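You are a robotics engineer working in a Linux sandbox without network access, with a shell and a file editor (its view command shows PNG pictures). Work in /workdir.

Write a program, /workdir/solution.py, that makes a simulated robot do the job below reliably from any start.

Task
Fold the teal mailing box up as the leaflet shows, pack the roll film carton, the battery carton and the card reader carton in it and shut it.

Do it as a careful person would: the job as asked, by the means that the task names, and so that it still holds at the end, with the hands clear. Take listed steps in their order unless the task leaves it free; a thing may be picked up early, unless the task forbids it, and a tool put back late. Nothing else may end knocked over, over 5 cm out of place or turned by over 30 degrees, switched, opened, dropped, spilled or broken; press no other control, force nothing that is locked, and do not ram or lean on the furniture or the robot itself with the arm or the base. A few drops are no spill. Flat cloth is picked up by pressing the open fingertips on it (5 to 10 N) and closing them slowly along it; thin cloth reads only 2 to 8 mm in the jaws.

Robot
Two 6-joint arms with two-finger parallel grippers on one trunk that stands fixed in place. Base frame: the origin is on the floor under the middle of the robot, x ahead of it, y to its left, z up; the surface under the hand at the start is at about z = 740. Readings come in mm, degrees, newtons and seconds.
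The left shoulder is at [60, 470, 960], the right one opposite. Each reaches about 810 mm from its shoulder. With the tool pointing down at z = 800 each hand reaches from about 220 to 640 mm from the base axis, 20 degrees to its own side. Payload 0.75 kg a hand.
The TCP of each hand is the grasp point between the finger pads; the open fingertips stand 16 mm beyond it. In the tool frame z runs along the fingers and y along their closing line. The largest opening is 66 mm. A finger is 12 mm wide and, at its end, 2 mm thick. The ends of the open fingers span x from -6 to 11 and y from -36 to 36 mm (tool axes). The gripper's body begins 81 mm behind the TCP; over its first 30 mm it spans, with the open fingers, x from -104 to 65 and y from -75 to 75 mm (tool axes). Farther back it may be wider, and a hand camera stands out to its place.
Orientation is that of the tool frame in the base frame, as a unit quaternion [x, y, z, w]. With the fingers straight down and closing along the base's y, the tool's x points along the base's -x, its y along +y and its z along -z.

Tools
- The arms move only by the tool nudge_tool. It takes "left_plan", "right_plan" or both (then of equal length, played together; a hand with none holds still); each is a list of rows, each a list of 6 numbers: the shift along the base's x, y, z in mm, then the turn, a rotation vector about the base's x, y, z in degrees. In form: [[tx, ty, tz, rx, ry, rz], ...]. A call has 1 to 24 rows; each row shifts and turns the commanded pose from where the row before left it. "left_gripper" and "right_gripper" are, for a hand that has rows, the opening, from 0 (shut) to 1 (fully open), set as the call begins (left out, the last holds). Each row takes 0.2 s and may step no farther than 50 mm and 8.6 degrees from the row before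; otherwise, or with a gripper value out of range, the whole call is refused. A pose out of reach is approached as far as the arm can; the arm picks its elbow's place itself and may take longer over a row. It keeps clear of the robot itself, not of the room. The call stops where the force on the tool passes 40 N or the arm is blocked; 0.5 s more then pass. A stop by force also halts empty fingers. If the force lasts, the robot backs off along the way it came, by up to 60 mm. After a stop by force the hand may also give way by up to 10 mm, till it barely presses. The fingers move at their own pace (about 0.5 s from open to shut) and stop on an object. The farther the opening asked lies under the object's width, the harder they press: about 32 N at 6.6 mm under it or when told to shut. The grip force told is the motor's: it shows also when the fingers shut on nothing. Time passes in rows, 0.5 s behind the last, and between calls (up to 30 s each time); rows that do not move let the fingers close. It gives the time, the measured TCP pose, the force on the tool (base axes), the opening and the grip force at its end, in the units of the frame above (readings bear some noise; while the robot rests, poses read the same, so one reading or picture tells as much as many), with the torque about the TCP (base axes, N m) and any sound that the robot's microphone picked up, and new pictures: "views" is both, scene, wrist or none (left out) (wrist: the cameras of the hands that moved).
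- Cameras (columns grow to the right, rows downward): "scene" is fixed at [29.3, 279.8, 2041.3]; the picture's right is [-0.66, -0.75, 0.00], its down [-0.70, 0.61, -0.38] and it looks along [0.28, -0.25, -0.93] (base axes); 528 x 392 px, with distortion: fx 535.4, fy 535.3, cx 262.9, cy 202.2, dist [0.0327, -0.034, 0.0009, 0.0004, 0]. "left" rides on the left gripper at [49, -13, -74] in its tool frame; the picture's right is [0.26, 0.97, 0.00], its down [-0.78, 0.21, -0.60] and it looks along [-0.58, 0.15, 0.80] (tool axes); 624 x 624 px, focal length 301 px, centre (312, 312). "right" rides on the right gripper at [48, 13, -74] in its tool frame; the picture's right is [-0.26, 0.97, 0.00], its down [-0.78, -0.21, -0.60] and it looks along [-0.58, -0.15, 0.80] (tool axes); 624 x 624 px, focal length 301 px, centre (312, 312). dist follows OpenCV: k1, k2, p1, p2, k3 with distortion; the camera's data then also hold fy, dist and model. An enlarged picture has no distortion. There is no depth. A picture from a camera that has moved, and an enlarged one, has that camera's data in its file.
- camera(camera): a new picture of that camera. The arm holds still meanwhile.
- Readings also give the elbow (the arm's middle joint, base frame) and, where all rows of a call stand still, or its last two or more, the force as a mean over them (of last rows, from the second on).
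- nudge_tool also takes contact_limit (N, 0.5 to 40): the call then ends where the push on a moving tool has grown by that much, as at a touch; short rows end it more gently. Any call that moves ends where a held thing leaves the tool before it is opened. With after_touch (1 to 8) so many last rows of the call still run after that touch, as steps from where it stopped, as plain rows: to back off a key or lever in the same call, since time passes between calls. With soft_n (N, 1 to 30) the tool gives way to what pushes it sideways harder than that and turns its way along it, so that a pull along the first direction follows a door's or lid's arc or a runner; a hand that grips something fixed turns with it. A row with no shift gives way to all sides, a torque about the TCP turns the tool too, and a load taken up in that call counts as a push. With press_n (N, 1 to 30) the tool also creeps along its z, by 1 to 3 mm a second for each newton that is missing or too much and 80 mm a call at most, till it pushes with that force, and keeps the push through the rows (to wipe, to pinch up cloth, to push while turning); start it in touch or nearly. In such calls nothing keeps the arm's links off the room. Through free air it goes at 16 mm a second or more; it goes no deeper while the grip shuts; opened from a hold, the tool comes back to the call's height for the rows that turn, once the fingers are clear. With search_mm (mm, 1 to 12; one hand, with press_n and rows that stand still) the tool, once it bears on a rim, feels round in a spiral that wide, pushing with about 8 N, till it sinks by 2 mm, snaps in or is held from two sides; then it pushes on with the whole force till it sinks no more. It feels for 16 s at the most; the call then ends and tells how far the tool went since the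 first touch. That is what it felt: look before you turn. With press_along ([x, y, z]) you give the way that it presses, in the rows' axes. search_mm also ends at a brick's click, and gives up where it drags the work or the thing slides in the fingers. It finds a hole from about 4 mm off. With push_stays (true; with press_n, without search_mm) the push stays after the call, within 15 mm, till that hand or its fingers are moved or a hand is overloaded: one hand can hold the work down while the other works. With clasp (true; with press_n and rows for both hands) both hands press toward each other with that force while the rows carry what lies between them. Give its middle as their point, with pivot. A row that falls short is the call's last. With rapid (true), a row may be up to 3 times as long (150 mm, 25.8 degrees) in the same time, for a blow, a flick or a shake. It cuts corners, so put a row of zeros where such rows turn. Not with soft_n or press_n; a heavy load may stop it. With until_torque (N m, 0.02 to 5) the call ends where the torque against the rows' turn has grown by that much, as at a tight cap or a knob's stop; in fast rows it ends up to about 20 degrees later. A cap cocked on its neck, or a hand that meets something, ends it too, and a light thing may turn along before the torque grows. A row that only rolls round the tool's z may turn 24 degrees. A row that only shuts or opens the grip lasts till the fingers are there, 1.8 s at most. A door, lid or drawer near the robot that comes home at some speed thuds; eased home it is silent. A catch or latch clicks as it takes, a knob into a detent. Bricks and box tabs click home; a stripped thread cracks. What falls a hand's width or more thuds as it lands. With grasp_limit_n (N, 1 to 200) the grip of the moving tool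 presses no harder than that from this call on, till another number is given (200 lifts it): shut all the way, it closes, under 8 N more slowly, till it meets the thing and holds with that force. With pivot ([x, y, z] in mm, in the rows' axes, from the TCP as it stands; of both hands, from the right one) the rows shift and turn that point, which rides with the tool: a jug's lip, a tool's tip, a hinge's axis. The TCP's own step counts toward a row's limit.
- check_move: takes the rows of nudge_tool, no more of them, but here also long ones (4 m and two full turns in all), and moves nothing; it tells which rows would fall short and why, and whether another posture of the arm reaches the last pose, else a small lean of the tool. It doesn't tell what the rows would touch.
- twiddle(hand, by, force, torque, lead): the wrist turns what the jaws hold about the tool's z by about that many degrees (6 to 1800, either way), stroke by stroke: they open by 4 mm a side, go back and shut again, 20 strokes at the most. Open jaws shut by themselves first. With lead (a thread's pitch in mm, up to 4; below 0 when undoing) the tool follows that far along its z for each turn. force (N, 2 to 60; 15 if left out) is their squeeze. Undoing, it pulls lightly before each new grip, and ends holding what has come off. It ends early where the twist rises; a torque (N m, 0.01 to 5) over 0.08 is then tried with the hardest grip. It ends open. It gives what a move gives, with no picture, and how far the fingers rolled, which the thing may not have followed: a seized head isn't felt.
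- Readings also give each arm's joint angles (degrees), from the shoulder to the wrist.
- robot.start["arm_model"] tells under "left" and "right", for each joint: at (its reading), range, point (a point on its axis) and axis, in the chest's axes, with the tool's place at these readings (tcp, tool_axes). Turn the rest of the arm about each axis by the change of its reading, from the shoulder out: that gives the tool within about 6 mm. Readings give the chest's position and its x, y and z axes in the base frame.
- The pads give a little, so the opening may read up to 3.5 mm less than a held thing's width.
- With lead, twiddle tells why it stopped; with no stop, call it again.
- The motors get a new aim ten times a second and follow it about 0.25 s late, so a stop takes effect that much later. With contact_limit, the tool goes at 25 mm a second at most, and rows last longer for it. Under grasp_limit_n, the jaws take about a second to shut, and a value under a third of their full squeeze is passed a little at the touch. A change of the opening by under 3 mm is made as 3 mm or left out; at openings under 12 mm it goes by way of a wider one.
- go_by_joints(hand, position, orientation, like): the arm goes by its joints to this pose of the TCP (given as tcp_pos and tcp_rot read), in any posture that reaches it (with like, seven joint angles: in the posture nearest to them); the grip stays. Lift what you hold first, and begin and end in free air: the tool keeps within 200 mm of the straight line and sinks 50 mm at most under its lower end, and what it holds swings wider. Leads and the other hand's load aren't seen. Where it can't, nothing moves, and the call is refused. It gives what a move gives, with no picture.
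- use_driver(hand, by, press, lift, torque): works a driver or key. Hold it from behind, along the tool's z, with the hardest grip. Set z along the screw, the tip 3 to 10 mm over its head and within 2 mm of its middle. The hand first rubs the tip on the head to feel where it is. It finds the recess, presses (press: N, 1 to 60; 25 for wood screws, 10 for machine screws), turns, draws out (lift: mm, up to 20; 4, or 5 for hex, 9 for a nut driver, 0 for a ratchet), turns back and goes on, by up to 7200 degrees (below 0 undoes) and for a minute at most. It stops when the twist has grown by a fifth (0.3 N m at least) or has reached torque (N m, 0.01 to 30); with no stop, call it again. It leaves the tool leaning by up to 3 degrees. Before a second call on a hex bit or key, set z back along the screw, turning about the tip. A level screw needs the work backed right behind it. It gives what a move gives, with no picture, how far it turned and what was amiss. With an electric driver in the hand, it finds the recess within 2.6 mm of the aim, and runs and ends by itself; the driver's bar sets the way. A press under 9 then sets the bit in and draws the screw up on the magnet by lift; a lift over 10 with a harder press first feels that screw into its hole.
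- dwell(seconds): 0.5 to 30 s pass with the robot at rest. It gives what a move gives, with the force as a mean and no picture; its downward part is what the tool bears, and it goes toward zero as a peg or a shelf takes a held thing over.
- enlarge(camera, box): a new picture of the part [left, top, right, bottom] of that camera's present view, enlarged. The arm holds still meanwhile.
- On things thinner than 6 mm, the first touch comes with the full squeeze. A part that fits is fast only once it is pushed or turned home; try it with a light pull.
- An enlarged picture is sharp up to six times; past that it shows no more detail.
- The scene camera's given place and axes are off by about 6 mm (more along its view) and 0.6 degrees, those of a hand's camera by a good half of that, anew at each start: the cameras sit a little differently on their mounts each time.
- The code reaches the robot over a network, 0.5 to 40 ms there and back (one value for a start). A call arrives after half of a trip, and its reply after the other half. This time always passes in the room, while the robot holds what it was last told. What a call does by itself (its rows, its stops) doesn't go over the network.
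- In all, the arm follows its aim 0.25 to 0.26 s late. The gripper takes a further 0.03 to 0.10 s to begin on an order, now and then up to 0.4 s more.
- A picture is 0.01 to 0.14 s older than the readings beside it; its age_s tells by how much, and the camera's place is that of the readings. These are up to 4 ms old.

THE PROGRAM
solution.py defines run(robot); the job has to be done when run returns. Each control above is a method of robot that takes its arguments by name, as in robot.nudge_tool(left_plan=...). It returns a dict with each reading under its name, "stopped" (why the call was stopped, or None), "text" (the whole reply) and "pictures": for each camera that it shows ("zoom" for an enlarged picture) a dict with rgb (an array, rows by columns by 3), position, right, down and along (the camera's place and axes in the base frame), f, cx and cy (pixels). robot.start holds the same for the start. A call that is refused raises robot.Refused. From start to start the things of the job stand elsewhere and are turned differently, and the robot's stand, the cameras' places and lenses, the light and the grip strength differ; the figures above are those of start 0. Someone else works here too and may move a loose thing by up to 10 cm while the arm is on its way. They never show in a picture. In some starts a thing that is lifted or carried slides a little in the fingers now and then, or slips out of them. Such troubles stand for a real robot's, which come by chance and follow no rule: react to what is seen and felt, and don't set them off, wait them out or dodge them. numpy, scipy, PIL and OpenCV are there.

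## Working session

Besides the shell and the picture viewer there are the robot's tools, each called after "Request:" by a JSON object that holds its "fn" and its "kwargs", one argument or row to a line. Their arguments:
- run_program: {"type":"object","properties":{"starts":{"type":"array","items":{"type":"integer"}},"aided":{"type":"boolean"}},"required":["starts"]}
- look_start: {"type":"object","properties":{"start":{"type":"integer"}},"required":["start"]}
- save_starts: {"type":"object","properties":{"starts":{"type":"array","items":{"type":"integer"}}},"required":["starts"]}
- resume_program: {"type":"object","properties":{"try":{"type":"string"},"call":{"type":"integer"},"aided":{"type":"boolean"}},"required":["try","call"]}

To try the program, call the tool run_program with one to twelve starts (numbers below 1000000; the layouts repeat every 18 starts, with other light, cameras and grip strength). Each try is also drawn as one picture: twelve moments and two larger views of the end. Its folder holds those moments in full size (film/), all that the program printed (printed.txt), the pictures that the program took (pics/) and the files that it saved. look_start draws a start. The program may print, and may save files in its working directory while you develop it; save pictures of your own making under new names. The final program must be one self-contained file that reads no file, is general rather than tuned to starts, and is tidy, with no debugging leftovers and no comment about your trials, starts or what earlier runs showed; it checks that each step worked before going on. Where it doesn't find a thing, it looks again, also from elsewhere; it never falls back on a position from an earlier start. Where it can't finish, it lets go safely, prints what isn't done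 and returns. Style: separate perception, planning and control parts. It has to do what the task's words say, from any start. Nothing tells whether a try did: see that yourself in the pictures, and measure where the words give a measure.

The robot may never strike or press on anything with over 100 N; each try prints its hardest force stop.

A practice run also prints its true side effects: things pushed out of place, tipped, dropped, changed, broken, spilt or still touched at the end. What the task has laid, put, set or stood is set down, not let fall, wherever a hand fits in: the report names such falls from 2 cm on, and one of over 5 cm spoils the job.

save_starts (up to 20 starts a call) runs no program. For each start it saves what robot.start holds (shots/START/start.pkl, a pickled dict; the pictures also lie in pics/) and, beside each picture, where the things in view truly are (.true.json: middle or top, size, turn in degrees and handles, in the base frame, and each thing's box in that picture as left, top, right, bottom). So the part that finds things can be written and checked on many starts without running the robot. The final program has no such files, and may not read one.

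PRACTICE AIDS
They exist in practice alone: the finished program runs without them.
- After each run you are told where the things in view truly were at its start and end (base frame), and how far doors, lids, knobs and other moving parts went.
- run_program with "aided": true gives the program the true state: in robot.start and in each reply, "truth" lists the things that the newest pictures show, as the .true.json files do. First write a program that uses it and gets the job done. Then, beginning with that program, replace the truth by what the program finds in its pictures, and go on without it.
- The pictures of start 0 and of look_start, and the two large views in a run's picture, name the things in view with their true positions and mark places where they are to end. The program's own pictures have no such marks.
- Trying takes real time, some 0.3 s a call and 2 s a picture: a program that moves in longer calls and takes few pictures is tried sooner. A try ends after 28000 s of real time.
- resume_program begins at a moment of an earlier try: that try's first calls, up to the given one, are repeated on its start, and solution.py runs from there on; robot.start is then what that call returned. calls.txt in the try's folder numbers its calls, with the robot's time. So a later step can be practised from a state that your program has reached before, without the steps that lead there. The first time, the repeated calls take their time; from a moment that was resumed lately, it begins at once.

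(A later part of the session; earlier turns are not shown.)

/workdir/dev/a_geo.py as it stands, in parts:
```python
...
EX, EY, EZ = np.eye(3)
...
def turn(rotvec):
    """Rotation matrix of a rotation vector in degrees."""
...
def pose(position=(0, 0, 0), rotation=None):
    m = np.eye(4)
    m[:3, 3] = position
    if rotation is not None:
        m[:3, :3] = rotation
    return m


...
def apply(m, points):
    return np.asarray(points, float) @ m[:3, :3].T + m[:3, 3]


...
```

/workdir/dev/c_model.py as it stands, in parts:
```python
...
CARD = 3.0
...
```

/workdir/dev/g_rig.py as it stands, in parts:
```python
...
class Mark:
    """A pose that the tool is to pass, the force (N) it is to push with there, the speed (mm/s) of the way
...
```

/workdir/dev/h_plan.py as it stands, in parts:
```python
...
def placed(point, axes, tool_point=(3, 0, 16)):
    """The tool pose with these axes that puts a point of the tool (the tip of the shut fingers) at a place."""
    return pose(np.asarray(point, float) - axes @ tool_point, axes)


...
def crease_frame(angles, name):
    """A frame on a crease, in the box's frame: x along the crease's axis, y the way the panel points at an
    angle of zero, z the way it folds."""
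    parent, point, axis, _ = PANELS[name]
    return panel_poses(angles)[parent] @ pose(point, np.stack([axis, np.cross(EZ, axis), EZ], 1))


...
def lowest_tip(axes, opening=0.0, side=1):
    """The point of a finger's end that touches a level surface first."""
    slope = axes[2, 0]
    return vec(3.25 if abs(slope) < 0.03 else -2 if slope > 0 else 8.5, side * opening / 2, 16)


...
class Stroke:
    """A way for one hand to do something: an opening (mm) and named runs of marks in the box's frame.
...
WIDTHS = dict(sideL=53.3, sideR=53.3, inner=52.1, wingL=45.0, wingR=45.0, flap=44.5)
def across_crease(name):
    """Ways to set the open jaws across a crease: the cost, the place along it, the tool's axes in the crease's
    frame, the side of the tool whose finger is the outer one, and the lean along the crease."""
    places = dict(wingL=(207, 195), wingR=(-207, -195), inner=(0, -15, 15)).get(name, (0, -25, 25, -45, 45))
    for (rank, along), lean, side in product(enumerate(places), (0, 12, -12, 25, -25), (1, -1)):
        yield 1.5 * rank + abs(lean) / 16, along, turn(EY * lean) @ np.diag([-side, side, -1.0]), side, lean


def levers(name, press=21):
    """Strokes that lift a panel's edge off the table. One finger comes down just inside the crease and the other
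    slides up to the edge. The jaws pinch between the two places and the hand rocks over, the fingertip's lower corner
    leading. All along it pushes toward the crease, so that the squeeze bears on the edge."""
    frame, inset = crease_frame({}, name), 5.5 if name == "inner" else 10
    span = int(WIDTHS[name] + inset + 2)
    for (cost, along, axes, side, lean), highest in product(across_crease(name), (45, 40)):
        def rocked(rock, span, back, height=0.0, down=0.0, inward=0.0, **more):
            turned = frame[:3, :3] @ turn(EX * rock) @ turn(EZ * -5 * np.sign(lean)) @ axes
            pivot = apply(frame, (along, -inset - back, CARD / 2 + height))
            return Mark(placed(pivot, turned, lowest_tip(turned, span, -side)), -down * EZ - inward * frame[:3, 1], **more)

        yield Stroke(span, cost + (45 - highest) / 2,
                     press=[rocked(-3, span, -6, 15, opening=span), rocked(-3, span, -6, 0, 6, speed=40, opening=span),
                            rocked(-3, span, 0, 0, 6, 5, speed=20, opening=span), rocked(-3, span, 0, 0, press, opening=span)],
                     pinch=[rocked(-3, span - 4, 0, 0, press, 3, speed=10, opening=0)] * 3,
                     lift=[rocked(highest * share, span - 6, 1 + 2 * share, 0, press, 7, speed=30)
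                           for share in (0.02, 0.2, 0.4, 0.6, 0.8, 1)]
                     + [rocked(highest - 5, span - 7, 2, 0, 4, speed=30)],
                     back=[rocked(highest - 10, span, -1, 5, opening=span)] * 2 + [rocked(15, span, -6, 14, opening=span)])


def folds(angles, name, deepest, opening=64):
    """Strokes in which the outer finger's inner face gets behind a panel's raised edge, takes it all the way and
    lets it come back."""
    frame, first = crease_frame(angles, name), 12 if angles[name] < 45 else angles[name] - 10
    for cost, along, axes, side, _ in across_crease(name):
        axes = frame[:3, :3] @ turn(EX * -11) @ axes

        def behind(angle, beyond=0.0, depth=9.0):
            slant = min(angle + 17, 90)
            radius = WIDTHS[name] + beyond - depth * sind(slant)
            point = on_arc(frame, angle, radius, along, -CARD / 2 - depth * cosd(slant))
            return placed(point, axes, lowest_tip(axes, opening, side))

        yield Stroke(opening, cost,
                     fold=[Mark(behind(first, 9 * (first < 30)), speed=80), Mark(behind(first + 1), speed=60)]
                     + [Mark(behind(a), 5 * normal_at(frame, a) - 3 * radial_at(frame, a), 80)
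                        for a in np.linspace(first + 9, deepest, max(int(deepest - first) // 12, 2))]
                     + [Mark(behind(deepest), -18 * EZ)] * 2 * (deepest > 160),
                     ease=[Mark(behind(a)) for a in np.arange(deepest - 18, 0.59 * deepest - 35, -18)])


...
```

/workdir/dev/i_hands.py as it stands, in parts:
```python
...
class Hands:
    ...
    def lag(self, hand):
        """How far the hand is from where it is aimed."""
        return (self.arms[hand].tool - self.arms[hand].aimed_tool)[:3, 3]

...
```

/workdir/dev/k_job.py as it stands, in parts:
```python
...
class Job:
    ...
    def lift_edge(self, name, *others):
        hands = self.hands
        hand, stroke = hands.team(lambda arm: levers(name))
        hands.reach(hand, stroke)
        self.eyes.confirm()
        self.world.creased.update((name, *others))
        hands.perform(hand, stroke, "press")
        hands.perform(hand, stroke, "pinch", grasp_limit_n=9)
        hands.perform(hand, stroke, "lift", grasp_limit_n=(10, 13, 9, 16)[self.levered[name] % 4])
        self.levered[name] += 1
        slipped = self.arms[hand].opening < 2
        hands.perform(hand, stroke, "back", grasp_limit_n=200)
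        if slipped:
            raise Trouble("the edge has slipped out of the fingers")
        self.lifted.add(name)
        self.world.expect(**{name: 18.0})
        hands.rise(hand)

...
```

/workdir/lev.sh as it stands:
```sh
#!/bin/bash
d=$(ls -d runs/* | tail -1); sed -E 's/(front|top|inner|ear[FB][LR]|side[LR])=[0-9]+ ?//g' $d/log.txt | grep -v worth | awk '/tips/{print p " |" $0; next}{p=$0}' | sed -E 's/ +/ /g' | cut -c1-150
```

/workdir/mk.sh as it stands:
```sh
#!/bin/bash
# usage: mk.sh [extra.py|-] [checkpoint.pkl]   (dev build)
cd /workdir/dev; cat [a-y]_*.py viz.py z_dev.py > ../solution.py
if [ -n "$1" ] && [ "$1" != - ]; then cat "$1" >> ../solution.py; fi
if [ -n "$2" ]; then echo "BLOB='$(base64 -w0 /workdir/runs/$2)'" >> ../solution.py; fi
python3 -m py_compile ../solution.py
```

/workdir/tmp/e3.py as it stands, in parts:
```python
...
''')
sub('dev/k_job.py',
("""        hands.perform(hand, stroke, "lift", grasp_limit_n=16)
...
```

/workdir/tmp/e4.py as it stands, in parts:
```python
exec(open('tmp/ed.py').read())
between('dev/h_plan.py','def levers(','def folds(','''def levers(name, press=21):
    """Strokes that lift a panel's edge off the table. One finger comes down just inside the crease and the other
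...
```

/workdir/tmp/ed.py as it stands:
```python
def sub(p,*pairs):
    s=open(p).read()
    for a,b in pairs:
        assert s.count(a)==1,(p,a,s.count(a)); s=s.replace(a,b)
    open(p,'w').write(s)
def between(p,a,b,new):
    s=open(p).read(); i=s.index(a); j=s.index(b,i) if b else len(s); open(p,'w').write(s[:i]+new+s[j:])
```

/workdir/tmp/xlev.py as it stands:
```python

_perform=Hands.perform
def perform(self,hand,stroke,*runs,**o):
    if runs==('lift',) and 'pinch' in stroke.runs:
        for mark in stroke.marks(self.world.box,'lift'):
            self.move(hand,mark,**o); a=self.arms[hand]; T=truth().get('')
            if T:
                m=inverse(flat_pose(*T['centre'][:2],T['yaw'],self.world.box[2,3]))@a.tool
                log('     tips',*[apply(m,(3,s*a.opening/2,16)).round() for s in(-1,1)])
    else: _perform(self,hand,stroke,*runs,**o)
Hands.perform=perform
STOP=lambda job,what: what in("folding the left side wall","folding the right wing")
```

Request:
{"fn": "resume_program", "kwargs": {
  "try": "057_start19",
  "call": 288,
  "aided": true
}}

```text
start 19: the program ran to its end; ended at 722 s after 38 calls; force stops 0; side effects: none; picture: runs/064_start19/film.png
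truly, at the start (base frame, mm): teal mailing box middle [360.0, 111.0, 741.0], turned -12.0 degrees; roll film carton middle [604.0, -172.0, 762.0], turned 100.0 degrees; teal mailing box inside top [361.0, 112.0, 743.0], turned -12.0 degrees; battery carton middle [519.0, -177.0, 759.0], turned 91.0 degrees; card reader carton middle [435.0, -190.0, 758.0], turned 99.0 degrees; teal mailing box left side middle [250.0, 135.0, 741.0], turned to -0.0 degrees (shut 90.0, open 0.0); teal mailing box front wall middle [340.0, 15.0, 741.0], turned to -0.0 degrees (shut 90.0, open 0.0); teal mailing box back wall middle [381.0, 207.0, 741.0], turned to -0.0 degrees (shut 90.0, open 0.0); teal mailing box left front ear middle [229.0, 39.0, 741.0], turned to -0.0 degrees (shut 90.0, open 0.0); teal mailing box left back ear middle [271.0, 230.0, 741.0], turned to 0.0 degrees (shut 90.0, open 0.0); teal mailing box wall top middle [333.0, -14.0, 741.0], turned to -0.0 degrees (shut 90.0, open 0.0); teal mailing box right side middle [471.0, 87.0, 741.0], turned to -0.0 degrees (shut 90.0, open 0.0); teal mailing box inner wall middle [327.0, -43.0, 741.0], turned to 0.0 degrees (shut 90.0, open 0.0); teal mailing box right front ear middle [450.0, -8.0, 741.0], turned to -0.0 degrees (shut 90.0, open 0.0); teal mailing box right back ear middle [492.0, 182.0, 741.0], turned to 0.0 degrees (shut 90.0, open 0.0); teal mailing box lid middle [401.0, 298.0, 741.0], turned to 0.0 degrees (shut 90.0, open 0.0)
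truly, at the end (base frame, mm): teal mailing box middle [334.0, 52.0, 742.0], turned 12.0 degrees; roll film carton middle [604.0, -172.0, 762.0], turned 100.0 degrees; teal mailing box inside top [334.0, 54.0, 743.0], turned 12.0 degrees; battery carton middle [519.0, -177.0, 759.0], turned 91.0 degrees; card reader carton middle [435.0, -190.0, 758.0], turned 99.0 degrees; blue plug middle [499.0, 610.0, 746.0], turned -90.0 degrees; red plug middle [499.0, 650.0, 746.0], turned -90.0 degrees; teal mailing box lid flap middle [278.0, 326.0, 742.0], turned to 0.2 degrees (shut 90.0, open 0.0); yellow plug middle [489.0, -401.0, 747.0], turned -90.0 degrees; green plug middle [497.0, -364.0, 746.0], turned -90.0 degrees; white plug middle [500.0, -330.0, 745.0], turned -90.0 degrees; teal mailing box right lid wing middle [394.0, 263.0, 749.0], turned to 23.2 degrees (shut 90.0, open 0.0); teal mailing box lid middle [296.0, 240.0, 741.0], turned to 0.0 degrees (shut 90.0, open 0.0); teal mailing box left lid wing middle [196.0, 223.0, 742.0], turned to 0.7 degrees (shut 90.0, open 0.0); blue lead middle [670.0, 610.0, 743.0]; mail order work board middle [519.0, -180.0, 744.0], turned 96.0 degrees
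truly, parts that move: teal mailing box left side turns from 90 (shut) to 0 (open) degrees: -0 at the start, -0 to 89.2 on the way, 89.1 at the end; teal mailing box front wall turns from 90 (shut) to 0 (open) degrees: -0 at the start, -0 to 89.6 on the way, 89.5 at the end; teal mailing box back wall turns from 90 (shut) to 0 (open) degrees: -0 at the start, -0.1 to 0.3 on the way, -0 at the end; teal mailing box left front ear turns from 90 (shut) to 0 (open) degrees: -0 at the start, -0 to -0 on the way, -0 at the end; teal mailing box left back ear turns from 90 (shut) to 0 (open) degrees: 0 at the start, 0 to 73.7 on the way, 73.6 at the end; teal mailing box wall top turns from 90 (shut) to 0 (open) degrees: -0 at the start, -0 to 86.3 on the way, 83.4 at the end; teal mailing box right side turns from 90 (shut) to 0 (open) degrees: -0 at the start, -0 to 89.2 on the way, 89.1 at the end; teal mailing box inner wall turns from 90 (shut) to 0 (open) degrees: 0 at the start, 0 to 95.8 on the way, 95.8 at the end
While lifting the right wing: the edge has slipped out of the fingers
```

```bash
cd /workdir; grep -E ' (press|pinch) ' runs/064*/log.txt | cut -c1-80; ./lev.sh
```

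```text
  #291 press L[101 206 2] e[1 -1 0] F[4 -2 24] o56.6 T 336 56 10 inner=93 earBL=
  #292 pinch L[98 207 2] e[-0 0 1] F[12 -7 7] o51.7 T 334 56 10 inner=93 earBL=7
  #306 press L[102 210 3] e[1 1 1] F[4 -2 19] o57.0 T 328 55 11 inner=93 earBL=7
  #307 pinch L[98 211 3] e[-1 1 1] F[9 -5 5] o49.2 T 324 54 11 inner=93 earBL=74
 #293 L[94 207 4] e[-3 1 0] F[11 -5 8] o49.8 T 331 55 10 wingR=4 | tips [ 76. 204. 3.] [126. 204. 4.]
 #294 L[93 207 7] e[-3 0 0] F[11 -4 11] o49.6 T 330 55 10 wingR=13 | tips [ 77. 203. 4.] [126. 203. 11.]
 #295 L[87 207 9] e[-7 1 -2] F[4 -3 2] o30.8 T 328 54 11 wingR=5 | tips [ 86. 203. 4.] [116. 202. 13.]
 #296 L[84 209 9] e[-9 2 -6] F[3 -4 -0] o12.2 T 329 55 10 wingR=5 | tips [ 88. 205. 6.] [ 99. 205. 11.]
 #297 L[80 211 5] e[-10 4 -13] F[3 -2 4] o0.4 T 328 55 10 wingR=5 | tips [ 90. 207. 5.] [ 90. 207. 5.]
 #298 L[76 211 6] e[-11 5 -15] F[3 -3 2] o0.6 T 328 55 11 wingR=5 | tips [ 89. 206. 6.] [ 90. 206. 6.]
 #299 L[86 208 18] e[-3 1 -1] F[-1 1 -6] o0.6 T 328 55 11 wingR=5 | tips [ 99. 202. 18.] [100. 202. 18.]
 #308 L[93 210 4] e[-3 0 -0] F[11 -7 8] o42.8 T 318 52 11 wingR=8 | tips [ 84. 209. 4.] [126. 206. 4.]
 #309 L[92 209 8] e[-4 -0 -0] F[10 -6 7] o40.5 T 315 52 11 wingR=17 | tips [ 87. 208. 5.] [127. 205. 11.]
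 #310 L[91 209 12] e[-4 -0 -0] F[8 -7 7] o40.5 T 315 52 11 wingR=26 | tips [ 86. 208. 6.] [125. 205. 17.]
 #311 L[89 209 15] e[-4 -0 -1] F[5 -3 21] o40.5 T 315 52 11 wingR=35 | tips [ 85. 208. 6.] [122. 205. 24.]
 #312 L[87 209 18] e[-3 -1 -1] F[6 -2 19] o40.5 T 315 52 11 wingR=44 | tips [ 85. 208. 6.] [118. 204. 30.]
 #313 L[84 209 20] e[-3 -1 -2] F[6 -4 18] o40.5 T 315 52 11 wingR=52 | tips [ 84. 207. 6.] [113. 204. 34.]
 #314 L[88 208 24] e[-1 -2 4] F[-1 1 1] o30.0 T 315 51 11 wingR=49 | tips [ 91. 207. 15.] [114. 205. 34.]
```

```bash
cd /workdir; cat > tmp/e5.py <<'EOF'
exec(open('tmp/ed.py').read())
between('dev/h_plan.py','        yield Stroke(span, cost + (45 - highest) / 2,','def folds(','''        lifts = [rocked(highest * share, span - 6, 1 + 2 * share, 0, press, 7, speed=30)
                 for share in (0, 0.1, 0.1, 0.25, 0.4, 0.6, 0.8, 1)]
        yield Stroke(span, cost + (45 - highest) / 2,
                     press=[rocked(-3, span, -6, 15, opening=span), rocked(-3, span, -6, 0, 3, speed=40, opening=span),
                            rocked(-3, span, -1, 0, 3, 4, speed=20, opening=span), rocked(-3, span, -1, 0, press, opening=span)],
                     pinch=[rocked(-3, span - 4, 0, 0, press, 3, speed=10, opening=0)] * 3,
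                     start=lifts[:2], lift=lifts[2:] + [rocked(highest - 5, span - 7, 2, 0, 4, speed=30)],
                     back=[rocked(highest - 10, span, -1, 5, opening=span)] * 2 + [rocked(15, span, -6, 14, opening=span)])


''')
sub('dev/k_job.py',
("""        hands.perform(hand, stroke, "pinch", grasp_limit_n=9)
        hands.perform(hand, stroke, "lift", grasp_limit_n=(10, 13, 9, 16)[self.levered[name] % 4])
""","""        hands.perform(hand, stroke, "pinch", "start", grasp_limit_n=9)
        hands.perform(hand, stroke, "lift", grasp_limit_n=(14, 17, 12)[self.levered[name] % 3])
"""))
EOF
python3 tmp/e5.py; ./mk.sh /workdir/tmp/xlev.py 057_start19/ck/288.pkl
```

```text
(no output)
```

Request:
{"fn": "resume_program", "kwargs": {
  "try": "057_start19",
  "call": 288,
  "aided": true
}}

```text
start 19: the program ran to its end; ended at 683 s after 16 calls; force stops 0; side effects: none; picture: runs/065_start19/film.png
truly, at the start (base frame, mm): teal mailing box middle [360.0, 111.0, 741.0], turned -12.0 degrees; roll film carton middle [604.0, -172.0, 762.0], turned 100.0 degrees; teal mailing box inside top [361.0, 112.0, 743.0], turned -12.0 degrees; battery carton middle [519.0, -177.0, 759.0], turned 91.0 degrees; card reader carton middle [435.0, -190.0, 758.0], turned 99.0 degrees; teal mailing box left side middle [250.0, 135.0, 741.0], turned to -0.0 degrees (shut 90.0, open 0.0); teal mailing box front wall middle [340.0, 15.0, 741.0], turned to -0.0 degrees (shut 90.0, open 0.0); teal mailing box back wall middle [381.0, 207.0, 741.0], turned to -0.0 degrees (shut 90.0, open 0.0); teal mailing box left front ear middle [229.0, 39.0, 741.0], turned to -0.0 degrees (shut 90.0, open 0.0); teal mailing box left back ear middle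 [271.0, 230.0, 741.0], turned to 0.0 degrees (shut 90.0, open 0.0); teal mailing box wall top middle [333.0, -14.0, 741.0], turned to -0.0 degrees (shut 90.0, open 0.0); teal mailing box right side middle [471.0, 87.0, 741.0], turned to -0.0 degrees (shut 90.0, open 0.0); teal mailing box inner wall middle [327.0, -43.0, 741.0], turned to 0.0 degrees (shut 90.0, open 0.0); teal mailing box right front ear middle [450.0, -8.0, 741.0], turned to -0.0 degrees (shut 90.0, open 0.0); teal mailing box right back ear middle [492.0, 182.0, 741.0], turned to 0.0 degrees (shut 90.0, open 0.0); teal mailing box lid middle [401.0, 298.0, 741.0], turned to 0.0 degrees (shut 90.0, open 0.0)
truly, at the end (base frame, mm): teal mailing box middle [323.0, 54.0, 742.0], turned 11.0 degrees; roll film carton middle [604.0, -172.0, 762.0], turned 100.0 degrees; teal mailing box inside top [323.0, 55.0, 743.0], turned 11.0 degrees; battery carton middle [519.0, -177.0, 759.0], turned 91.0 degrees; card reader carton middle [435.0, -190.0, 758.0], turned 99.0 degrees; blue plug middle [499.0, 610.0, 746.0], turned -90.0 degrees; red plug middle [499.0, 650.0, 746.0], turned -90.0 degrees; teal mailing box lid flap middle [272.0, 328.0, 742.0], turned to 0.2 degrees (shut 90.0, open 0.0); yellow plug middle [489.0, -401.0, 747.0], turned -90.0 degrees; green plug middle [497.0, -364.0, 746.0], turned -90.0 degrees; white plug middle [500.0, -330.0, 745.0], turned -90.0 degrees; teal mailing box right lid wing middle [387.0, 263.0, 747.0], turned to 17.1 degrees (shut 90.0, open 0.0); teal mailing box lid middle [288.0, 242.0, 741.0], turned to 0.0 degrees (shut 90.0, open 0.0); teal mailing box left lid wing middle [187.0, 226.0, 742.0], turned to 0.7 degrees (shut 90.0, open 0.0); blue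 lead middle [670.0, 610.0, 743.0]
truly, parts that move: teal mailing box left side turns from 90 (shut) to 0 (open) degrees: -0 at the start, -0 to 89.2 on the way, 89.2 at the end; teal mailing box front wall turns from 90 (shut) to 0 (open) degrees: -0 at the start, -0 to -0 on the way, -0 at the end; teal mailing box back wall turns from 90 (shut) to 0 (open) degrees: -0 at the start, -0.1 to -0 on the way, -0 at the end; teal mailing box left front ear turns from 90 (shut) to 0 (open) degrees: -0 at the start, -0 to -0 on the way, -0 at the end; teal mailing box left back ear turns from 90 (shut) to 0 (open) degrees: 0 at the start, 0 to 73.7 on the way, 73.7 at the end; teal mailing box wall top turns from 90 (shut) to 0 (open) degrees: -0 at the start, -0 to 86.3 on the way, 86.3 at the end; teal mailing box right side turns from 90 (shut) to 0 (open) degrees: -0 at the start, -0 to 89.2 on the way, 89.2 at the end; teal mailing box inner wall turns from 90 (shut) to 0 (open) degrees: 0 at the start, 0 to 92.9 on the way, 92.9 at the end
```

```bash
cd /workdir; grep -E ' (press|pinch|pinch.start) ' runs/065*/log.txt | cut -c1-80; ./lev.sh;  ./mk.sh /workdir/tmp/xlev.py 062_start28/ck/070.pkl
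```

```text
  #291 press L[101 196 3] e[-1 -2 1] F[1 -3 25] o56.6 T 336 56 10 inner=93 earBL
  #292 pinch+start L[100 196 3] e[1 -1 0] F[11 -9 7] o54.0 T 335 57 10 inner=93 
  #293 pinch+start L[93 197 6] e[-4 -1 0] F[11 -7 8] o53.2 T 330 56 10 inner=93 
 #294 L[91 196 6] e[-6 -1 0] F[8 -4 7] o45.2 T 324 54 10 wingR=8 | tips [ 82. 194. 5.] [127. 190. 8.]
 #295 L[91 196 9] e[-4 -1 -1] F[8 -6 10] o41.2 T 323 54 10 wingR=14 | tips [ 86. 194. 5.] [127. 191. 12.]
 #296 L[90 196 11] e[-4 -2 -1] F[10 -7 7] o41.2 T 323 54 10 wingR=20 | tips [ 86. 194. 5.] [125. 190. 17.]
 #297 L[89 196 15] e[-4 -2 -1] F[7 -5 10] o41.0 T 323 54 10 wingR=28 | tips [ 86. 193. 6.] [122. 190. 24.]
 #298 L[87 196 18] e[-3 -2 -1] F[4 -2 21] o41.0 T 323 54 10 wingR=38 | tips [ 85. 194. 6.] [119. 190. 30.]
 #299 L[84 196 21] e[-3 -2 -1] F[6 -4 19] o41.0 T 323 54 10 wingR=46 | tips [ 84. 193. 6.] [114. 190. 35.]
 #300 L[87 197 20] e[-2 -1 -0] F[-1 2 -4] o9.7 T 323 54 10 wingR=18 | tips [ 99. 193. 17.] [106. 192. 23.]
```

Request:
{"fn": "resume_program", "kwargs": {
  "try": "062_start28",
  "call": 70,
  "aided": true
}}

```text
start 28: the program ran to its end; ended at 313 s after 77 calls; force stops 0; side effects: none; picture: runs/066_start28/film.png
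truly, at the start (base frame, mm): teal mailing box middle [398.0, 139.0, 741.0], turned 28.0 degrees; roll film carton middle [391.0, -219.0, 762.0], turned -65.0 degrees; teal mailing box inside top [397.0, 140.0, 743.0], turned 28.0 degrees; battery carton middle [471.0, -191.0, 759.0], turned -74.0 degrees; card reader carton middle [549.0, -156.0, 758.0], turned -66.0 degrees; teal mailing box left side middle [298.0, 85.0, 741.0], turned to -0.0 degrees (shut 90.0, open 0.0); teal mailing box left front ear middle [344.0, -1.0, 741.0], turned to -0.0 degrees (shut 90.0, open 0.0); teal mailing box front wall middle [444.0, 52.0, 741.0], turned to -0.0 degrees (shut 90.0, open 0.0); teal mailing box wall top middle [458.0, 26.0, 741.0], turned to -0.0 degrees (shut 90.0, open 0.0); teal mailing box inner wall middle [472.0, 0.0, 741.0], turned to -0.0 degrees (shut 90.0, open 0.0); teal mailing box left back ear middle [252.0, 171.0, 741.0], turned to 0.0 degrees (shut 90.0, open 0.0); mail order work board middle [470.0, -188.0, 744.0], turned -69.0 degrees; teal mailing box back wall middle [351.0, 225.0, 741.0], turned to -0.0 degrees (shut 90.0, open 0.0); white plug middle [550.0, -330.0, 745.0], turned -90.0 degrees; green plug middle [547.0, -364.0, 746.0], turned -90.0 degrees; teal mailing box right side middle [497.0, 192.0, 741.0], turned to -0.0 degrees (shut 90.0, open 0.0)
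truly, at the end (base frame, mm): teal mailing box middle [393.0, 156.0, 742.0], turned 6.0 degrees; roll film carton middle [391.0, -219.0, 762.0], turned -65.0 degrees; teal mailing box inside top [393.0, 157.0, 743.0], turned 6.0 degrees; battery carton middle [471.0, -191.0, 759.0], turned -74.0 degrees; card reader carton middle [549.0, -156.0, 758.0], turned -66.0 degrees; teal mailing box lid flap middle [363.0, 434.0, 741.0], turned to -0.0 degrees (shut 90.0, open 0.0); teal mailing box left lid wing middle [271.0, 338.0, 742.0], turned to 0.3 degrees (shut 90.0, open 0.0); teal mailing box lid middle [372.0, 346.0, 741.0], turned to 0.0 degrees (shut 90.0, open 0.0); teal mailing box right lid wing middle [473.0, 360.0, 742.0], turned to 0.3 degrees (shut 90.0, open 0.0); teal mailing box left back ear middle [272.0, 240.0, 751.0], turned to 0.1 degrees (shut 90.0, open 0.0); teal mailing box back wall middle [382.0, 253.0, 742.0], turned to -0.0 degrees (shut 90.0, open 0.0); yellow plug middle [539.0, -401.0, 747.0], turned -90.0 degrees; teal mailing box right back ear middle [478.0, 263.0, 766.0], turned to -0.4 degrees (shut 90.0, open 0.0); green plug middle [547.0, -364.0, 746.0], turned -90.0 degrees; blue plug middle [550.0, 610.0, 746.0], turned -90.0 degrees; white plug middle [550.0, -330.0, 745.0], turned -90.0 degrees
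truly, parts that move: teal mailing box left side turns from 90 (shut) to 0 (open) degrees: -0 at the start, -0 to 51.4 on the way, 21.9 at the end; teal mailing box left front ear turns from 90 (shut) to 0 (open) degrees: -0 at the start, -0 to 0.2 on the way, 0.1 at the end; teal mailing box front wall turns from 90 (shut) to 0 (open) degrees: -0 at the start, -0 to 0.4 on the way, 0 at the end; teal mailing box wall top turns from 90 (shut) to 0 (open) degrees: -0 at the start, -0 to 0.7 on the way, 0.6 at the end; teal mailing box inner wall turns from 90 (shut) to 0 (open) degrees: -0 at the start, -0 to -0 on the way, 0 at the end; teal mailing box left back ear turns from 90 (shut) to 0 (open) degrees: 0 at the start, 0 to 0.1 on the way, 0.1 at the end; teal mailing box back wall turns from 90 (shut) to 0 (open) degrees: -0 at the start, -0.1 to 0.1 on the way, -0 at the end; teal mailing box right side turns from 90 (shut) to 0 (open) degrees: -0 at the start, -0 to 69.4 on the way, 68.7 at the end
While lifting the left side wall: the edge has slipped out of the fingers
While lifting the left side wall: the edge has slipped out of the fingers
```

```bash
cd /workdir; grep -E ' (press|pinch|pinch.start) ' runs/066*/log.txt | cut -c1-110; ./lev.sh
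```

```text
  #73 press L[-115 2 3] e[-5 0 1] F[-4 4 26] o65.8 T 380 158 9 sideR=69
  #74 pinch+start L[-116 2 3] e[-8 0 1] F[-12 10 28] o63.8 T 379 157 9 sideR=69
  #75 pinch+start L[-105 1 7] e[-0 -1 0] F[-11 8 21] o57.1 T 386 158 9 sideL=6 sideR=69
  #101 press L[-115 2 3] e[-6 2 1] F[-3 2 30] o65.8 T 391 155 9 sideR=69
  #102 pinch+start L[-113 1 2] e[-6 2 1] F[-13 12 28] o61.8 T 392 154 9 sideR=69
  #103 pinch+start L[-106 -0 6] e[-1 0 1] F[-12 8 22] o56.3 T 396 154 9 sideL=6 sideR=69
  #126 press L[-114 1 3] e[-4 1 1] F[-4 1 28] o65.8 T 395 145 5 sideL=3 sideR=69
  #127 pinch+start L[-111 1 2] e[-4 1 1] F[-10 8 25] o57.1 T 395 145 5 sideL=3 sideR=69
  #128 pinch+start L[-106 -0 6] e[-1 -1 1] F[-12 8 22] o56.5 T 400 144 5 sideL=11 sideR=69
 #76 L[-106 1 7] e[-1 -1 0] F[-11 9 21] o56.8 T 386 158 9 | tips [-136. -2. 9.] [-79. 3. 5.]
 #77 L[-105 1 10] e[-1 -1 -0] F[-12 8 22] o56.5 T 386 158 9 | tips [-134. -2. 15.] [-79. 3. 5.]
 #78 L[-95 4 10] e[7 1 -3] F[-3 3 14] o31.9 T 383 158 9 | tips [-110. 1. 15.] [-79. 4. 5.]
 #79 L[-93 8 7] e[8 6 -10] F[-5 7 8] o4.6 T 375 158 8 | tips [-86. 4. 8.] [-82. 5. 6.]
 #80 L[-92 11 6] e[6 9 -16] F[-8 10 4] o0.0 T 376 159 8 | tips [-84. 7. 6.] [-84. 7. 6.]
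 #81 L[-87 11 9] e[6 9 -16] F[-7 9 3] o0.0 T 376 159 8 | tips [-80. 7. 9.] [-80. 7. 9.]
 #82 L[-96 4 20] e[0 1 -3] F[9 -10 -6] o0.0 T 376 159 8 | tips [-88. -1. 20.] [-88. -1. 20.]
 #104 L[-105 -0 6] e[-1 0 1] F[-11 7 22] o56.0 T 397 154 9 | tips [-135. 1. 8.] [-80. 1. 4.]
 #105 L[-105 -0 9] e[-1 0 0] F[-12 8 21] o55.7 T 397 154 9 | tips [-134. 1. 14.] [-79. 1. 4.]
 #106 L[-97 2 9] e[5 2 -3] F[-5 3 16] o31.0 T 395 155 9 | tips [-112. 2. 14.] [-83. 1. 4.]
 #107 L[-95 7 5] e[6 7 -12] F[-6 5 6] o0.0 T 386 156 8 | tips [-87. 3. 5.] [-87. 3. 5.]
 #108 L[-92 11 4] e[6 11 -16] F[-8 8 4] o0.0 T 386 157 8 | tips [-84. 6. 4.] [-84. 6. 4.]
 #109 L[-89 10 7] e[5 10 -17] F[-7 8 4] o0.0 T 386 157 8 | tips [-81. 5. 7.] [-81. 5. 7.]
 #110 L[-97 1 18] e[-0 2 -4] F[9 -9 -6] o0.0 T 386 157 8 | tips [-89. -4. 18.] [-89. -4. 18.]
 #129 L[-106 -0 6] e[-1 -1 1] F[-10 3 24] o56.5 T 400 144 5 | tips [-78. -0. 4.] [-135. 0. 8.]
 #130 L[-104 -0 9] e[-0 -1 1] F[-11 5 24] o56.3 T 401 144 5 | tips [-79. 0. 4.] [-134. 1. 15.]
 #131 L[-103 -0 12] e[-0 -1 0] F[-14 6 22] o55.7 T 401 144 5 | tips [-79. 0. 4.] [-132. 0. 21.]
 #132 L[-101 -0 17] e[-0 -1 0] F[-12 5 20] o54.8 T 401 144 5 | tips [-78. -0. 4.] [-127. 0. 29.]
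 #133 L[-99 -0 20] e[-1 -0 -0] F[-14 7 24] o53.1 T 401 144 5 | tips [-79. 0. 5.] [-123. 1. 36.]
 #134 L[-97 -0 23] e[-2 -0 -1] F[-15 6 22] o49.6 T 404 144 5 | tips [-84. 1. 5.] [-119. 1. 40.]
 #135 L[-95 0 23] e[1 0 1] F[8 -8 -2] o46.1 T 408 146 5 | tips [-87. -0. 8.] [-122. -0. 37.]
```

```bash
cd /workdir; cat > tmp/e6.py <<'EOF'
exec(open('tmp/ed.py').read())
between('dev/h_plan.py','def levers(','def folds(','''def levers(name, press=21):
    """Strokes that lift a panel's edge off the table. One fingertip slides over the table till it shoves the edge,
    and the other then presses on the card just inside the crease. The jaws pinch and the hand rocks over, the
    fingertip's lower corner leading. All along it pushes toward the crease, so that the squeeze bears on the edge."""
    frame, inset, shove = crease_frame({}, name), 5 if name == "inner" else 8, 5
    span = int(WIDTHS[name] + inset)
    for (cost, along, axes, side, lean), highest in product(across_crease(name), (46, 41)):
        def rocked(rock, span, back=0.0, height=0.0, down=0.0, inward=0.0, **more):
            turned = frame[:3, :3] @ turn(EX * rock) @ turn(EZ * -5 * np.sign(lean)) @ axes
            pivot = apply(frame, (along, -inset - shove - back, CARD / 2 + height))
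            return Mark(placed(pivot, turned, lowest_tip(turned, span, -side)), -down * EZ - inward * frame[:3, 1], **more)

        lifts = [rocked(highest * share, span - 4, 2 * share, 0, press, 7, speed=30)
                 for share in (0, 0.1, 0.1, 0.25, 0.4, 0.6, 0.8, 1)]
        yield Stroke(span, cost + (46 - highest) / 2,
                     shove=[rocked(-5, span, -13, 15), rocked(-5, span, -13, 2, 2, speed=40), rocked(-5, span, 0, 2, 2, 4, speed=25)],
                     press=[rocked(-2.5, span, 0, 0, press, 4)],
                     pinch=[rocked(-2.5, span - 2, 0, 0, press, 5, speed=10, opening=0)] * 2,
                     start=lifts[:2], lift=lifts[2:] + [rocked(highest - 5, span - 5, 1, 0, 4, speed=30)],
                     back=[rocked(highest - 10, span + 4, 0, 5, opening=span + 4)] * 2
                     + [rocked(15, span + 4, -4, 14, opening=span + 4)])


''')
sub('dev/k_job.py',
("""        hands.perform(hand, stroke, "press")
        hands.perform(hand, stroke, "pinch", "start", grasp_limit_n=9)
""","""        hands.perform(hand, stroke, "shove", rest=1)
        self.world.box = pose(hands.lag(hand) * (1, 1, 0)) @ self.world.box
        hands.perform(hand, stroke, "press")
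        hands.perform(hand, stroke, "pinch", "start", grasp_limit_n=9)
"""),("(14, 17, 12)","(13, 16, 11)"))
EOF
python3 tmp/e6.py; ./mk.sh /workdir/tmp/xlev.py 062_start28/ck/070.pkl
```

```text
(no output)
```

Request:
{"fn": "resume_program", "kwargs": {
  "try": "062_start28",
  "call": 70,
  "aided": true
}}

```text
start 28: the program ran to its end; ended at 217 s after 26 calls; force stops 0; side effects: none; picture: runs/067_start28/film.png
truly, at the start (base frame, mm): teal mailing box middle [398.0, 139.0, 741.0], turned 28.0 degrees; roll film carton middle [391.0, -219.0, 762.0], turned -65.0 degrees; teal mailing box inside top [397.0, 140.0, 743.0], turned 28.0 degrees; battery carton middle [471.0, -191.0, 759.0], turned -74.0 degrees; card reader carton middle [549.0, -156.0, 758.0], turned -66.0 degrees; teal mailing box left side middle [298.0, 85.0, 741.0], turned to -0.0 degrees (shut 90.0, open 0.0); teal mailing box left front ear middle [344.0, -1.0, 741.0], turned to -0.0 degrees (shut 90.0, open 0.0); teal mailing box front wall middle [444.0, 52.0, 741.0], turned to -0.0 degrees (shut 90.0, open 0.0); teal mailing box wall top middle [458.0, 26.0, 741.0], turned to -0.0 degrees (shut 90.0, open 0.0); teal mailing box inner wall middle [472.0, 0.0, 741.0], turned to -0.0 degrees (shut 90.0, open 0.0); teal mailing box left back ear middle [252.0, 171.0, 741.0], turned to 0.0 degrees (shut 90.0, open 0.0); mail order work board middle [470.0, -188.0, 744.0], turned -69.0 degrees; teal mailing box back wall middle [351.0, 225.0, 741.0], turned to -0.0 degrees (shut 90.0, open 0.0); white plug middle [550.0, -330.0, 745.0], turned -90.0 degrees; green plug middle [547.0, -364.0, 746.0], turned -90.0 degrees; teal mailing box right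 side middle [497.0, 192.0, 741.0], turned to -0.0 degrees (shut 90.0, open 0.0)
truly, at the end (base frame, mm): teal mailing box middle [393.0, 155.0, 742.0], turned 7.0 degrees; roll film carton middle [391.0, -219.0, 762.0], turned -65.0 degrees; teal mailing box inside top [392.0, 156.0, 743.0], turned 7.0 degrees; battery carton middle [471.0, -191.0, 759.0], turned -74.0 degrees; card reader carton middle [549.0, -156.0, 758.0], turned -66.0 degrees; teal mailing box lid flap middle [358.0, 432.0, 741.0], turned to 0.0 degrees (shut 90.0, open 0.0); teal mailing box left lid wing middle [267.0, 335.0, 742.0], turned to 0.5 degrees (shut 90.0, open 0.0); teal mailing box lid middle [369.0, 344.0, 741.0], turned to 0.0 degrees (shut 90.0, open 0.0); teal mailing box right lid wing middle [470.0, 360.0, 742.0], turned to 0.3 degrees (shut 90.0, open 0.0); teal mailing box left back ear middle [269.0, 238.0, 748.0], turned to 0.0 degrees (shut 90.0, open 0.0); teal mailing box back wall middle [380.0, 252.0, 742.0], turned to -0.0 degrees (shut 90.0, open 0.0); yellow plug middle [539.0, -401.0, 747.0], turned -90.0 degrees; teal mailing box right back ear middle [476.0, 263.0, 766.0], turned to -0.4 degrees (shut 90.0, open 0.0); green plug middle [547.0, -364.0, 746.0], turned -90.0 degrees; blue plug middle [550.0, 610.0, 746.0], turned -90.0 degrees; white plug middle [550.0, -330.0, 745.0], turned -90.0 degrees
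truly, parts that move: teal mailing box left side turns from 90 (shut) to 0 (open) degrees: -0 at the start, -0 to 47.7 on the way, 15 at the end; teal mailing box left front ear turns from 90 (shut) to 0 (open) degrees: -0 at the start, -0 to 0.2 on the way, 0.2 at the end; teal mailing box front wall turns from 90 (shut) to 0 (open) degrees: -0 at the start, -0 to 0.3 on the way, 0 at the end; teal mailing box wall top turns from 90 (shut) to 0 (open) degrees: -0 at the start, -0 to 0.5 on the way, 0.5 at the end; teal mailing box inner wall turns from 90 (shut) to 0 (open) degrees: -0 at the start, -0 to -0 on the way, 0 at the end; teal mailing box left back ear turns from 90 (shut) to 0 (open) degrees: 0 at the start, 0 to 0 on the way, 0 at the end; teal mailing box back wall turns from 90 (shut) to 0 (open) degrees: -0 at the start, -0.1 to 0.1 on the way, -0 at the end; teal mailing box right side turns from 90 (shut) to 0 (open) degrees: -0 at the start, -0 to 69.4 on the way, 69.2 at the end
```

```bash
cd /workdir; grep -E ' (shove|press|pinch|pinch.start) ' runs/067*/log.txt | cut -c1-110; ./lev.sh; ./mk.sh /workdir/tmp/xlev.py 057_start19/ck/288.pkl
```

```text
  #73 shove L[-104 -21 5] e[0 2 1] F[-6 12 8] o61.5 T 386 160 10 sideR=69
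  #74 press L[-104 -22 4] e[0 0 1] F[-4 4 20] o60.9 T 386 160 10 sideR=69
  #75 pinch+start L[-104 -22 3] e[-1 0 0] F[-7 -0 22] o60.3 T 386 160 10 sideR=69
  #76 pinch+start L[-103 -23 7] e[-1 0 1] F[-12 10 23] o59.7 T 386 160 10 sideL=8 sideR=69
 #77 L[-103 -23 7] e[-1 -0 1] F[-12 11 22] o59.4 T 386 160 10 | tips [-135. -24. 9.] [-76. -20. 5.]
 #78 L[-102 -23 10] e[-1 -0 1] F[-12 10 23] o59.2 T 387 160 10 | tips [-135. -24. 16.] [-77. -19. 5.]
 #79 L[-101 -23 14] e[-1 -1 1] F[-10 4 22] o58.0 T 387 160 10 | tips [-132. -24. 23.] [-77. -20. 5.]
 #80 L[-99 -24 18] e[-2 -1 1] F[-12 5 20] o52.5 T 389 161 10 | tips [-128. -25. 30.] [-82. -21. 6.]
 #81 L[-94 -24 21] e[0 -1 -0] F[-12 6 20] o49.3 T 393 163 11 | tips [-124. -24. 35.] [-84. -21. 6.]
 #82 L[-91 -23 23] e[-0 -1 -1] F[-12 6 22] o49.3 T 393 163 11 | tips [-118. -24. 41.] [-84. -21. 6.]
 #83 L[-93 -22 20] e[0 1 -2] F[8 -10 -5] o29.9 T 394 163 11 | tips [-115. -22. 30.] [-93. -20. 11.]
```

Request:
{"fn": "resume_program", "kwargs": {
  "try": "057_start19",
  "call": 288,
  "aided": true
}}

```text
start 19: the program ran to its end; ended at 828 s after 100 calls; force stops 0; side effects: none; picture: runs/068_start19/film.png
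truly, at the start (base frame, mm): teal mailing box middle [360.0, 111.0, 741.0], turned -12.0 degrees; roll film carton middle [604.0, -172.0, 762.0], turned 100.0 degrees; teal mailing box inside top [361.0, 112.0, 743.0], turned -12.0 degrees; battery carton middle [519.0, -177.0, 759.0], turned 91.0 degrees; card reader carton middle [435.0, -190.0, 758.0], turned 99.0 degrees; teal mailing box left side middle [250.0, 135.0, 741.0], turned to -0.0 degrees (shut 90.0, open 0.0); teal mailing box front wall middle [340.0, 15.0, 741.0], turned to -0.0 degrees (shut 90.0, open 0.0); teal mailing box back wall middle [381.0, 207.0, 741.0], turned to -0.0 degrees (shut 90.0, open 0.0); teal mailing box left front ear middle [229.0, 39.0, 741.0], turned to -0.0 degrees (shut 90.0, open 0.0); teal mailing box left back ear middle [271.0, 230.0, 741.0], turned to 0.0 degrees (shut 90.0, open 0.0); teal mailing box wall top middle [333.0, -14.0, 741.0], turned to -0.0 degrees (shut 90.0, open 0.0); teal mailing box right side middle [471.0, 87.0, 741.0], turned to -0.0 degrees (shut 90.0, open 0.0); teal mailing box inner wall middle [327.0, -43.0, 741.0], turned to 0.0 degrees (shut 90.0, open 0.0); teal mailing box right front ear middle [450.0, -8.0, 741.0], turned to -0.0 degrees (shut 90.0, open 0.0); teal mailing box right back ear middle [492.0, 182.0, 741.0], turned to 0.0 degrees (shut 90.0, open 0.0); teal mailing box lid middle [401.0, 298.0, 741.0], turned to 0.0 degrees (shut 90.0, open 0.0)
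truly, at the end (base frame, mm): teal mailing box middle [334.0, 52.0, 742.0], turned 10.0 degrees; roll film carton middle [604.0, -172.0, 762.0], turned 100.0 degrees; teal mailing box inside top [334.0, 54.0, 743.0], turned 10.0 degrees; battery carton middle [519.0, -177.0, 759.0], turned 91.0 degrees; card reader carton middle [435.0, -190.0, 758.0], turned 99.0 degrees; blue plug middle [499.0, 610.0, 746.0], turned -90.0 degrees; red plug middle [499.0, 650.0, 746.0], turned -90.0 degrees; teal mailing box lid flap middle [284.0, 327.0, 742.0], turned to 0.6 degrees (shut 90.0, open 0.0); yellow plug middle [489.0, -401.0, 747.0], turned -90.0 degrees; green plug middle [497.0, -364.0, 746.0], turned -90.0 degrees; white plug middle [500.0, -330.0, 745.0], turned -90.0 degrees; teal mailing box right lid wing middle [398.0, 262.0, 750.0], turned to 24.2 degrees (shut 90.0, open 0.0); teal mailing box lid middle [300.0, 240.0, 741.0], turned to 0.1 degrees (shut 90.0, open 0.0); teal mailing box left lid wing middle [199.0, 225.0, 742.0], turned to 0.6 degrees (shut 90.0, open 0.0); blue lead middle [670.0, 610.0, 743.0]; mail order work board middle [519.0, -180.0, 744.0], turned 96.0 degrees
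truly, parts that move: teal mailing box left side turns from 90 (shut) to 0 (open) degrees: -0 at the start, -0 to 89.2 on the way, 89 at the end; teal mailing box front wall turns from 90 (shut) to 0 (open) degrees: -0 at the start, -0 to 89.6 on the way, 89.5 at the end; teal mailing box back wall turns from 90 (shut) to 0 (open) degrees: -0 at the start, -0.7 to -0 on the way, -0.2 at the end; teal mailing box left front ear turns from 90 (shut) to 0 (open) degrees: -0 at the start, -0 to -0 on the way, -0 at the end; teal mailing box left back ear turns from 90 (shut) to 0 (open) degrees: 0 at the start, 0 to 73.7 on the way, 73.5 at the end; teal mailing box wall top turns from 90 (shut) to 0 (open) degrees: -0 at the start, -0 to 86.3 on the way, 80.2 at the end; teal mailing box right side turns from 90 (shut) to 0 (open) degrees: -0 at the start, -0 to 89.2 on the way, 89 at the end; teal mailing box inner wall turns from 90 (shut) to 0 (open) degrees: 0 at the start, 0 to 99.2 on the way, 98.9 at the end
While lifting the right wing: the edge has slipped out of the fingers
While lifting the right wing: the edge has slipped out of the fingers
While lifting the right wing: the edge has slipped out of the fingers
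```

```bash
cd /workdir; grep -E ' (shove|press|pinch|pinch.start) ' runs/068*/log.txt | cut -c1-80; ./lev.sh
```

```text
  #291 shove L[95 208 4] e[-1 -2 1] F[9 -6 -3] o53.0 T 334 54 11 inner=93 earBL=
  #292 press L[96 209 3] e[-0 -0 -0] F[8 -6 26] o52.6 T 334 54 11 inner=93 earBL
  #293 pinch+start L[95 209 3] e[-0 -1 -0] F[11 -6 9] o52.1 T 333 54 11 inner=93
  #294 pinch+start L[91 209 6] e[-2 -1 0] F[11 -5 9] o51.9 T 330 53 11 inner=93 
  #316 shove L[94 209 4] e[-2 -1 1] F[8 -8 -5] o52.8 T 332 50 12 inner=95 earBL=
  #317 press L[96 209 3] e[0 -0 -0] F[7 -4 26] o52.6 T 332 50 12 inner=95 earBL=
  #318 pinch+start L[93 209 3] e[-2 -1 -0] F[11 -7 8] o51.9 T 329 49 11 inner=95
  #319 pinch+start L[91 209 6] e[-3 -1 0] F[10 -7 9] o51.5 T 328 49 12 inner=95 
  #341 shove L[93 206 3] e[-3 -1 1] F[9 -6 -4] o52.8 T 339 40 8 inner=96 earBL=7
  #342 press L[96 207 2] e[-0 0 0] F[10 -5 25] o52.4 T 339 40 8 inner=96 earBL=7
  #343 pinch+start L[94 207 2] e[-1 1 -0] F[12 -6 8] o52.1 T 339 40 8 inner=96 e
  #344 pinch+start L[91 207 5] e[-2 1 0] F[12 -5 10] o51.9 T 337 40 8 inner=96 e
  #366 shove L[93 209 4] e[-3 -1 1] F[7 -7 -4] o53.0 T 328 58 15 inner=98 earBL=
  #367 press L[96 209 3] e[-0 -0 -0] F[8 -5 23] o52.8 T 328 58 16 inner=98 earBL
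  #368 pinch+start L[94 209 3] e[-1 -0 0] F[10 -5 6] o51.9 T 326 58 16 inner=98 
  #369 pinch+start L[91 210 6] e[-3 -0 -0] F[9 -6 9] o51.7 T 324 57 16 inner=98 
 #295 L[90 208 7] e[-3 -2 1] F[4 -1 5] o45.0 T 326 52 11 wingR=8 | tips [ 83. 205. 5.] [127. 201. 8.]
 #296 L[83 208 6] e[-10 -2 -3] F[0 -4 3] o13.1 T 328 53 10 | tips [ 85. 204. 5.] [ 98. 203. 7.]
 #297 L[83 210 5] e[-8 0 -7] F[7 -8 0] o0.0 T 329 54 9 | tips [ 88. 207. 5.] [ 88. 207. 5.]
 #298 L[81 211 5] e[-8 2 -10] F[3 -3 7] o0.0 T 328 55 9 | tips [ 86. 207. 5.] [ 86. 207. 5.]
 #299 L[77 214 5] e[-10 4 -13] F[2 -2 4] o0.0 T 327 56 10 | tips [ 87. 207. 5.] [ 87. 207. 5.]
 #300 L[74 214 7] e[-10 4 -15] F[2 -3 3] o0.0 T 327 56 10 | tips [ 83. 207. 7.] [ 83. 207. 7.]
 #301 L[84 210 18] e[-2 0 -2] F[-2 2 -6] o0.0 T 327 56 10 | tips [ 93. 203. 18.] [ 93. 203. 18.]
 #320 L[86 208 6] e[-8 -2 -0] F[1 -3 4] o22.4 T 328 48 11 | tips [ 83. 206. 5.] [105. 204. 7.]
 #321 L[83 209 4] e[-10 -1 -5] F[3 -6 4] o0.0 T 329 49 10 | tips [ 86. 207. 4.] [ 86. 207. 4.]
 #322 L[83 209 4] e[-9 -1 -8] F[5 -9 0] o0.0 T 330 50 10 | tips [ 85. 206. 4.] [ 85. 206. 4.]
 #323 L[80 213 5] e[-10 3 -11] F[1 -2 8] o0.0 T 329 52 10 | tips [ 83. 208. 5.] [ 83. 208. 5.]
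 #324 L[77 214 5] e[-10 4 -14] F[3 -3 4] o0.0 T 328 52 11 | tips [ 84. 207. 5.] [ 84. 207. 5.]
 #325 L[74 214 7] e[-10 4 -14] F[1 -2 4] o0.0 T 328 52 11 | tips [ 81. 207. 7.] [ 81. 207. 7.]
 #326 L[84 212 19] e[-2 2 -1] F[-2 3 -6] o0.0 T 328 52 11 | tips [ 91. 205. 19.] [ 91. 205. 19.]
 #345 L[91 207 5] e[-3 1 0] F[11 -6 9] o51.7 T 336 40 8 wingR=8 | tips [ 74. 203. 3.] [126. 202. 7.]
 #346 L[90 207 9] e[-3 0 1] F[9 -5 10] o51.3 T 336 40 8 wingR=17 | tips [ 74. 202. 4.] [124. 202. 13.]
 #347 L[84 208 9] e[-7 1 -2] F[4 -3 4] o31.4 T 332 39 8 wingR=7 | tips [ 83. 203. 4.] [113. 203. 14.]
 #348 L[81 208 7] e[-9 2 -7] F[3 -3 0] o9.1 T 333 40 8 wingR=6 | tips [ 90. 203. 5.] [ 98. 203. 9.]
 #349 L[78 210 5] e[-9 3 -13] F[4 -3 6] o0.0 T 333 40 8 wingR=5 | tips [ 91. 205. 5.] [ 91. 205. 5.]
 #350 L[73 212 5] e[-11 5 -16] F[3 -3 4] o0.0 T 333 40 9 wingR=5 | tips [ 89. 205. 5.] [ 89. 205. 5.]
 #351 L[83 208 17] e[-3 2 -2] F[-2 1 -6] o0.0 T 333 41 9 wingR=5 | tips [ 99. 200. 17.] [ 99. 200. 17.]
 #370 L[90 209 6] e[-4 -1 0] F[7 -4 9] o41.2 T 318 55 16 wingR=13 | tips [ 87. 206. 5.] [128. 201. 8.]
 #371 L[89 208 9] e[-4 -1 -0] F[7 -7 10] o40.5 T 316 55 16 wingR=20 | tips [ 89. 205. 5.] [128. 200. 13.]
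 #372 L[87 208 12] e[-4 -1 -0] F[7 -6 9] o40.5 T 316 55 16 wingR=26 | tips [ 88. 205. 6.] [126. 200. 18.]
 #373 L[86 208 15] e[-4 -2 -0] F[3 -2 23] o40.5 T 316 55 16 wingR=36 | tips [ 88. 205. 6.] [123. 200. 24.]
 #374 L[83 208 18] e[-3 -2 -1] F[3 -2 23] o40.5 T 316 55 16 wingR=45 | tips [ 87. 205. 6.] [120. 200. 30.]
 #375 L[80 207 21] e[-4 -2 -0] F[2 -2 22] o40.5 T 316 55 16 wingR=54 | tips [ 86. 204. 7.] [114. 200. 35.]
 #376 L[85 208 23] e[-1 -1 3] F[-3 5 3] o33.6 T 317 57 15 wingR=51 | tips [ 87. 205. 12.] [112. 201. 34.]
```

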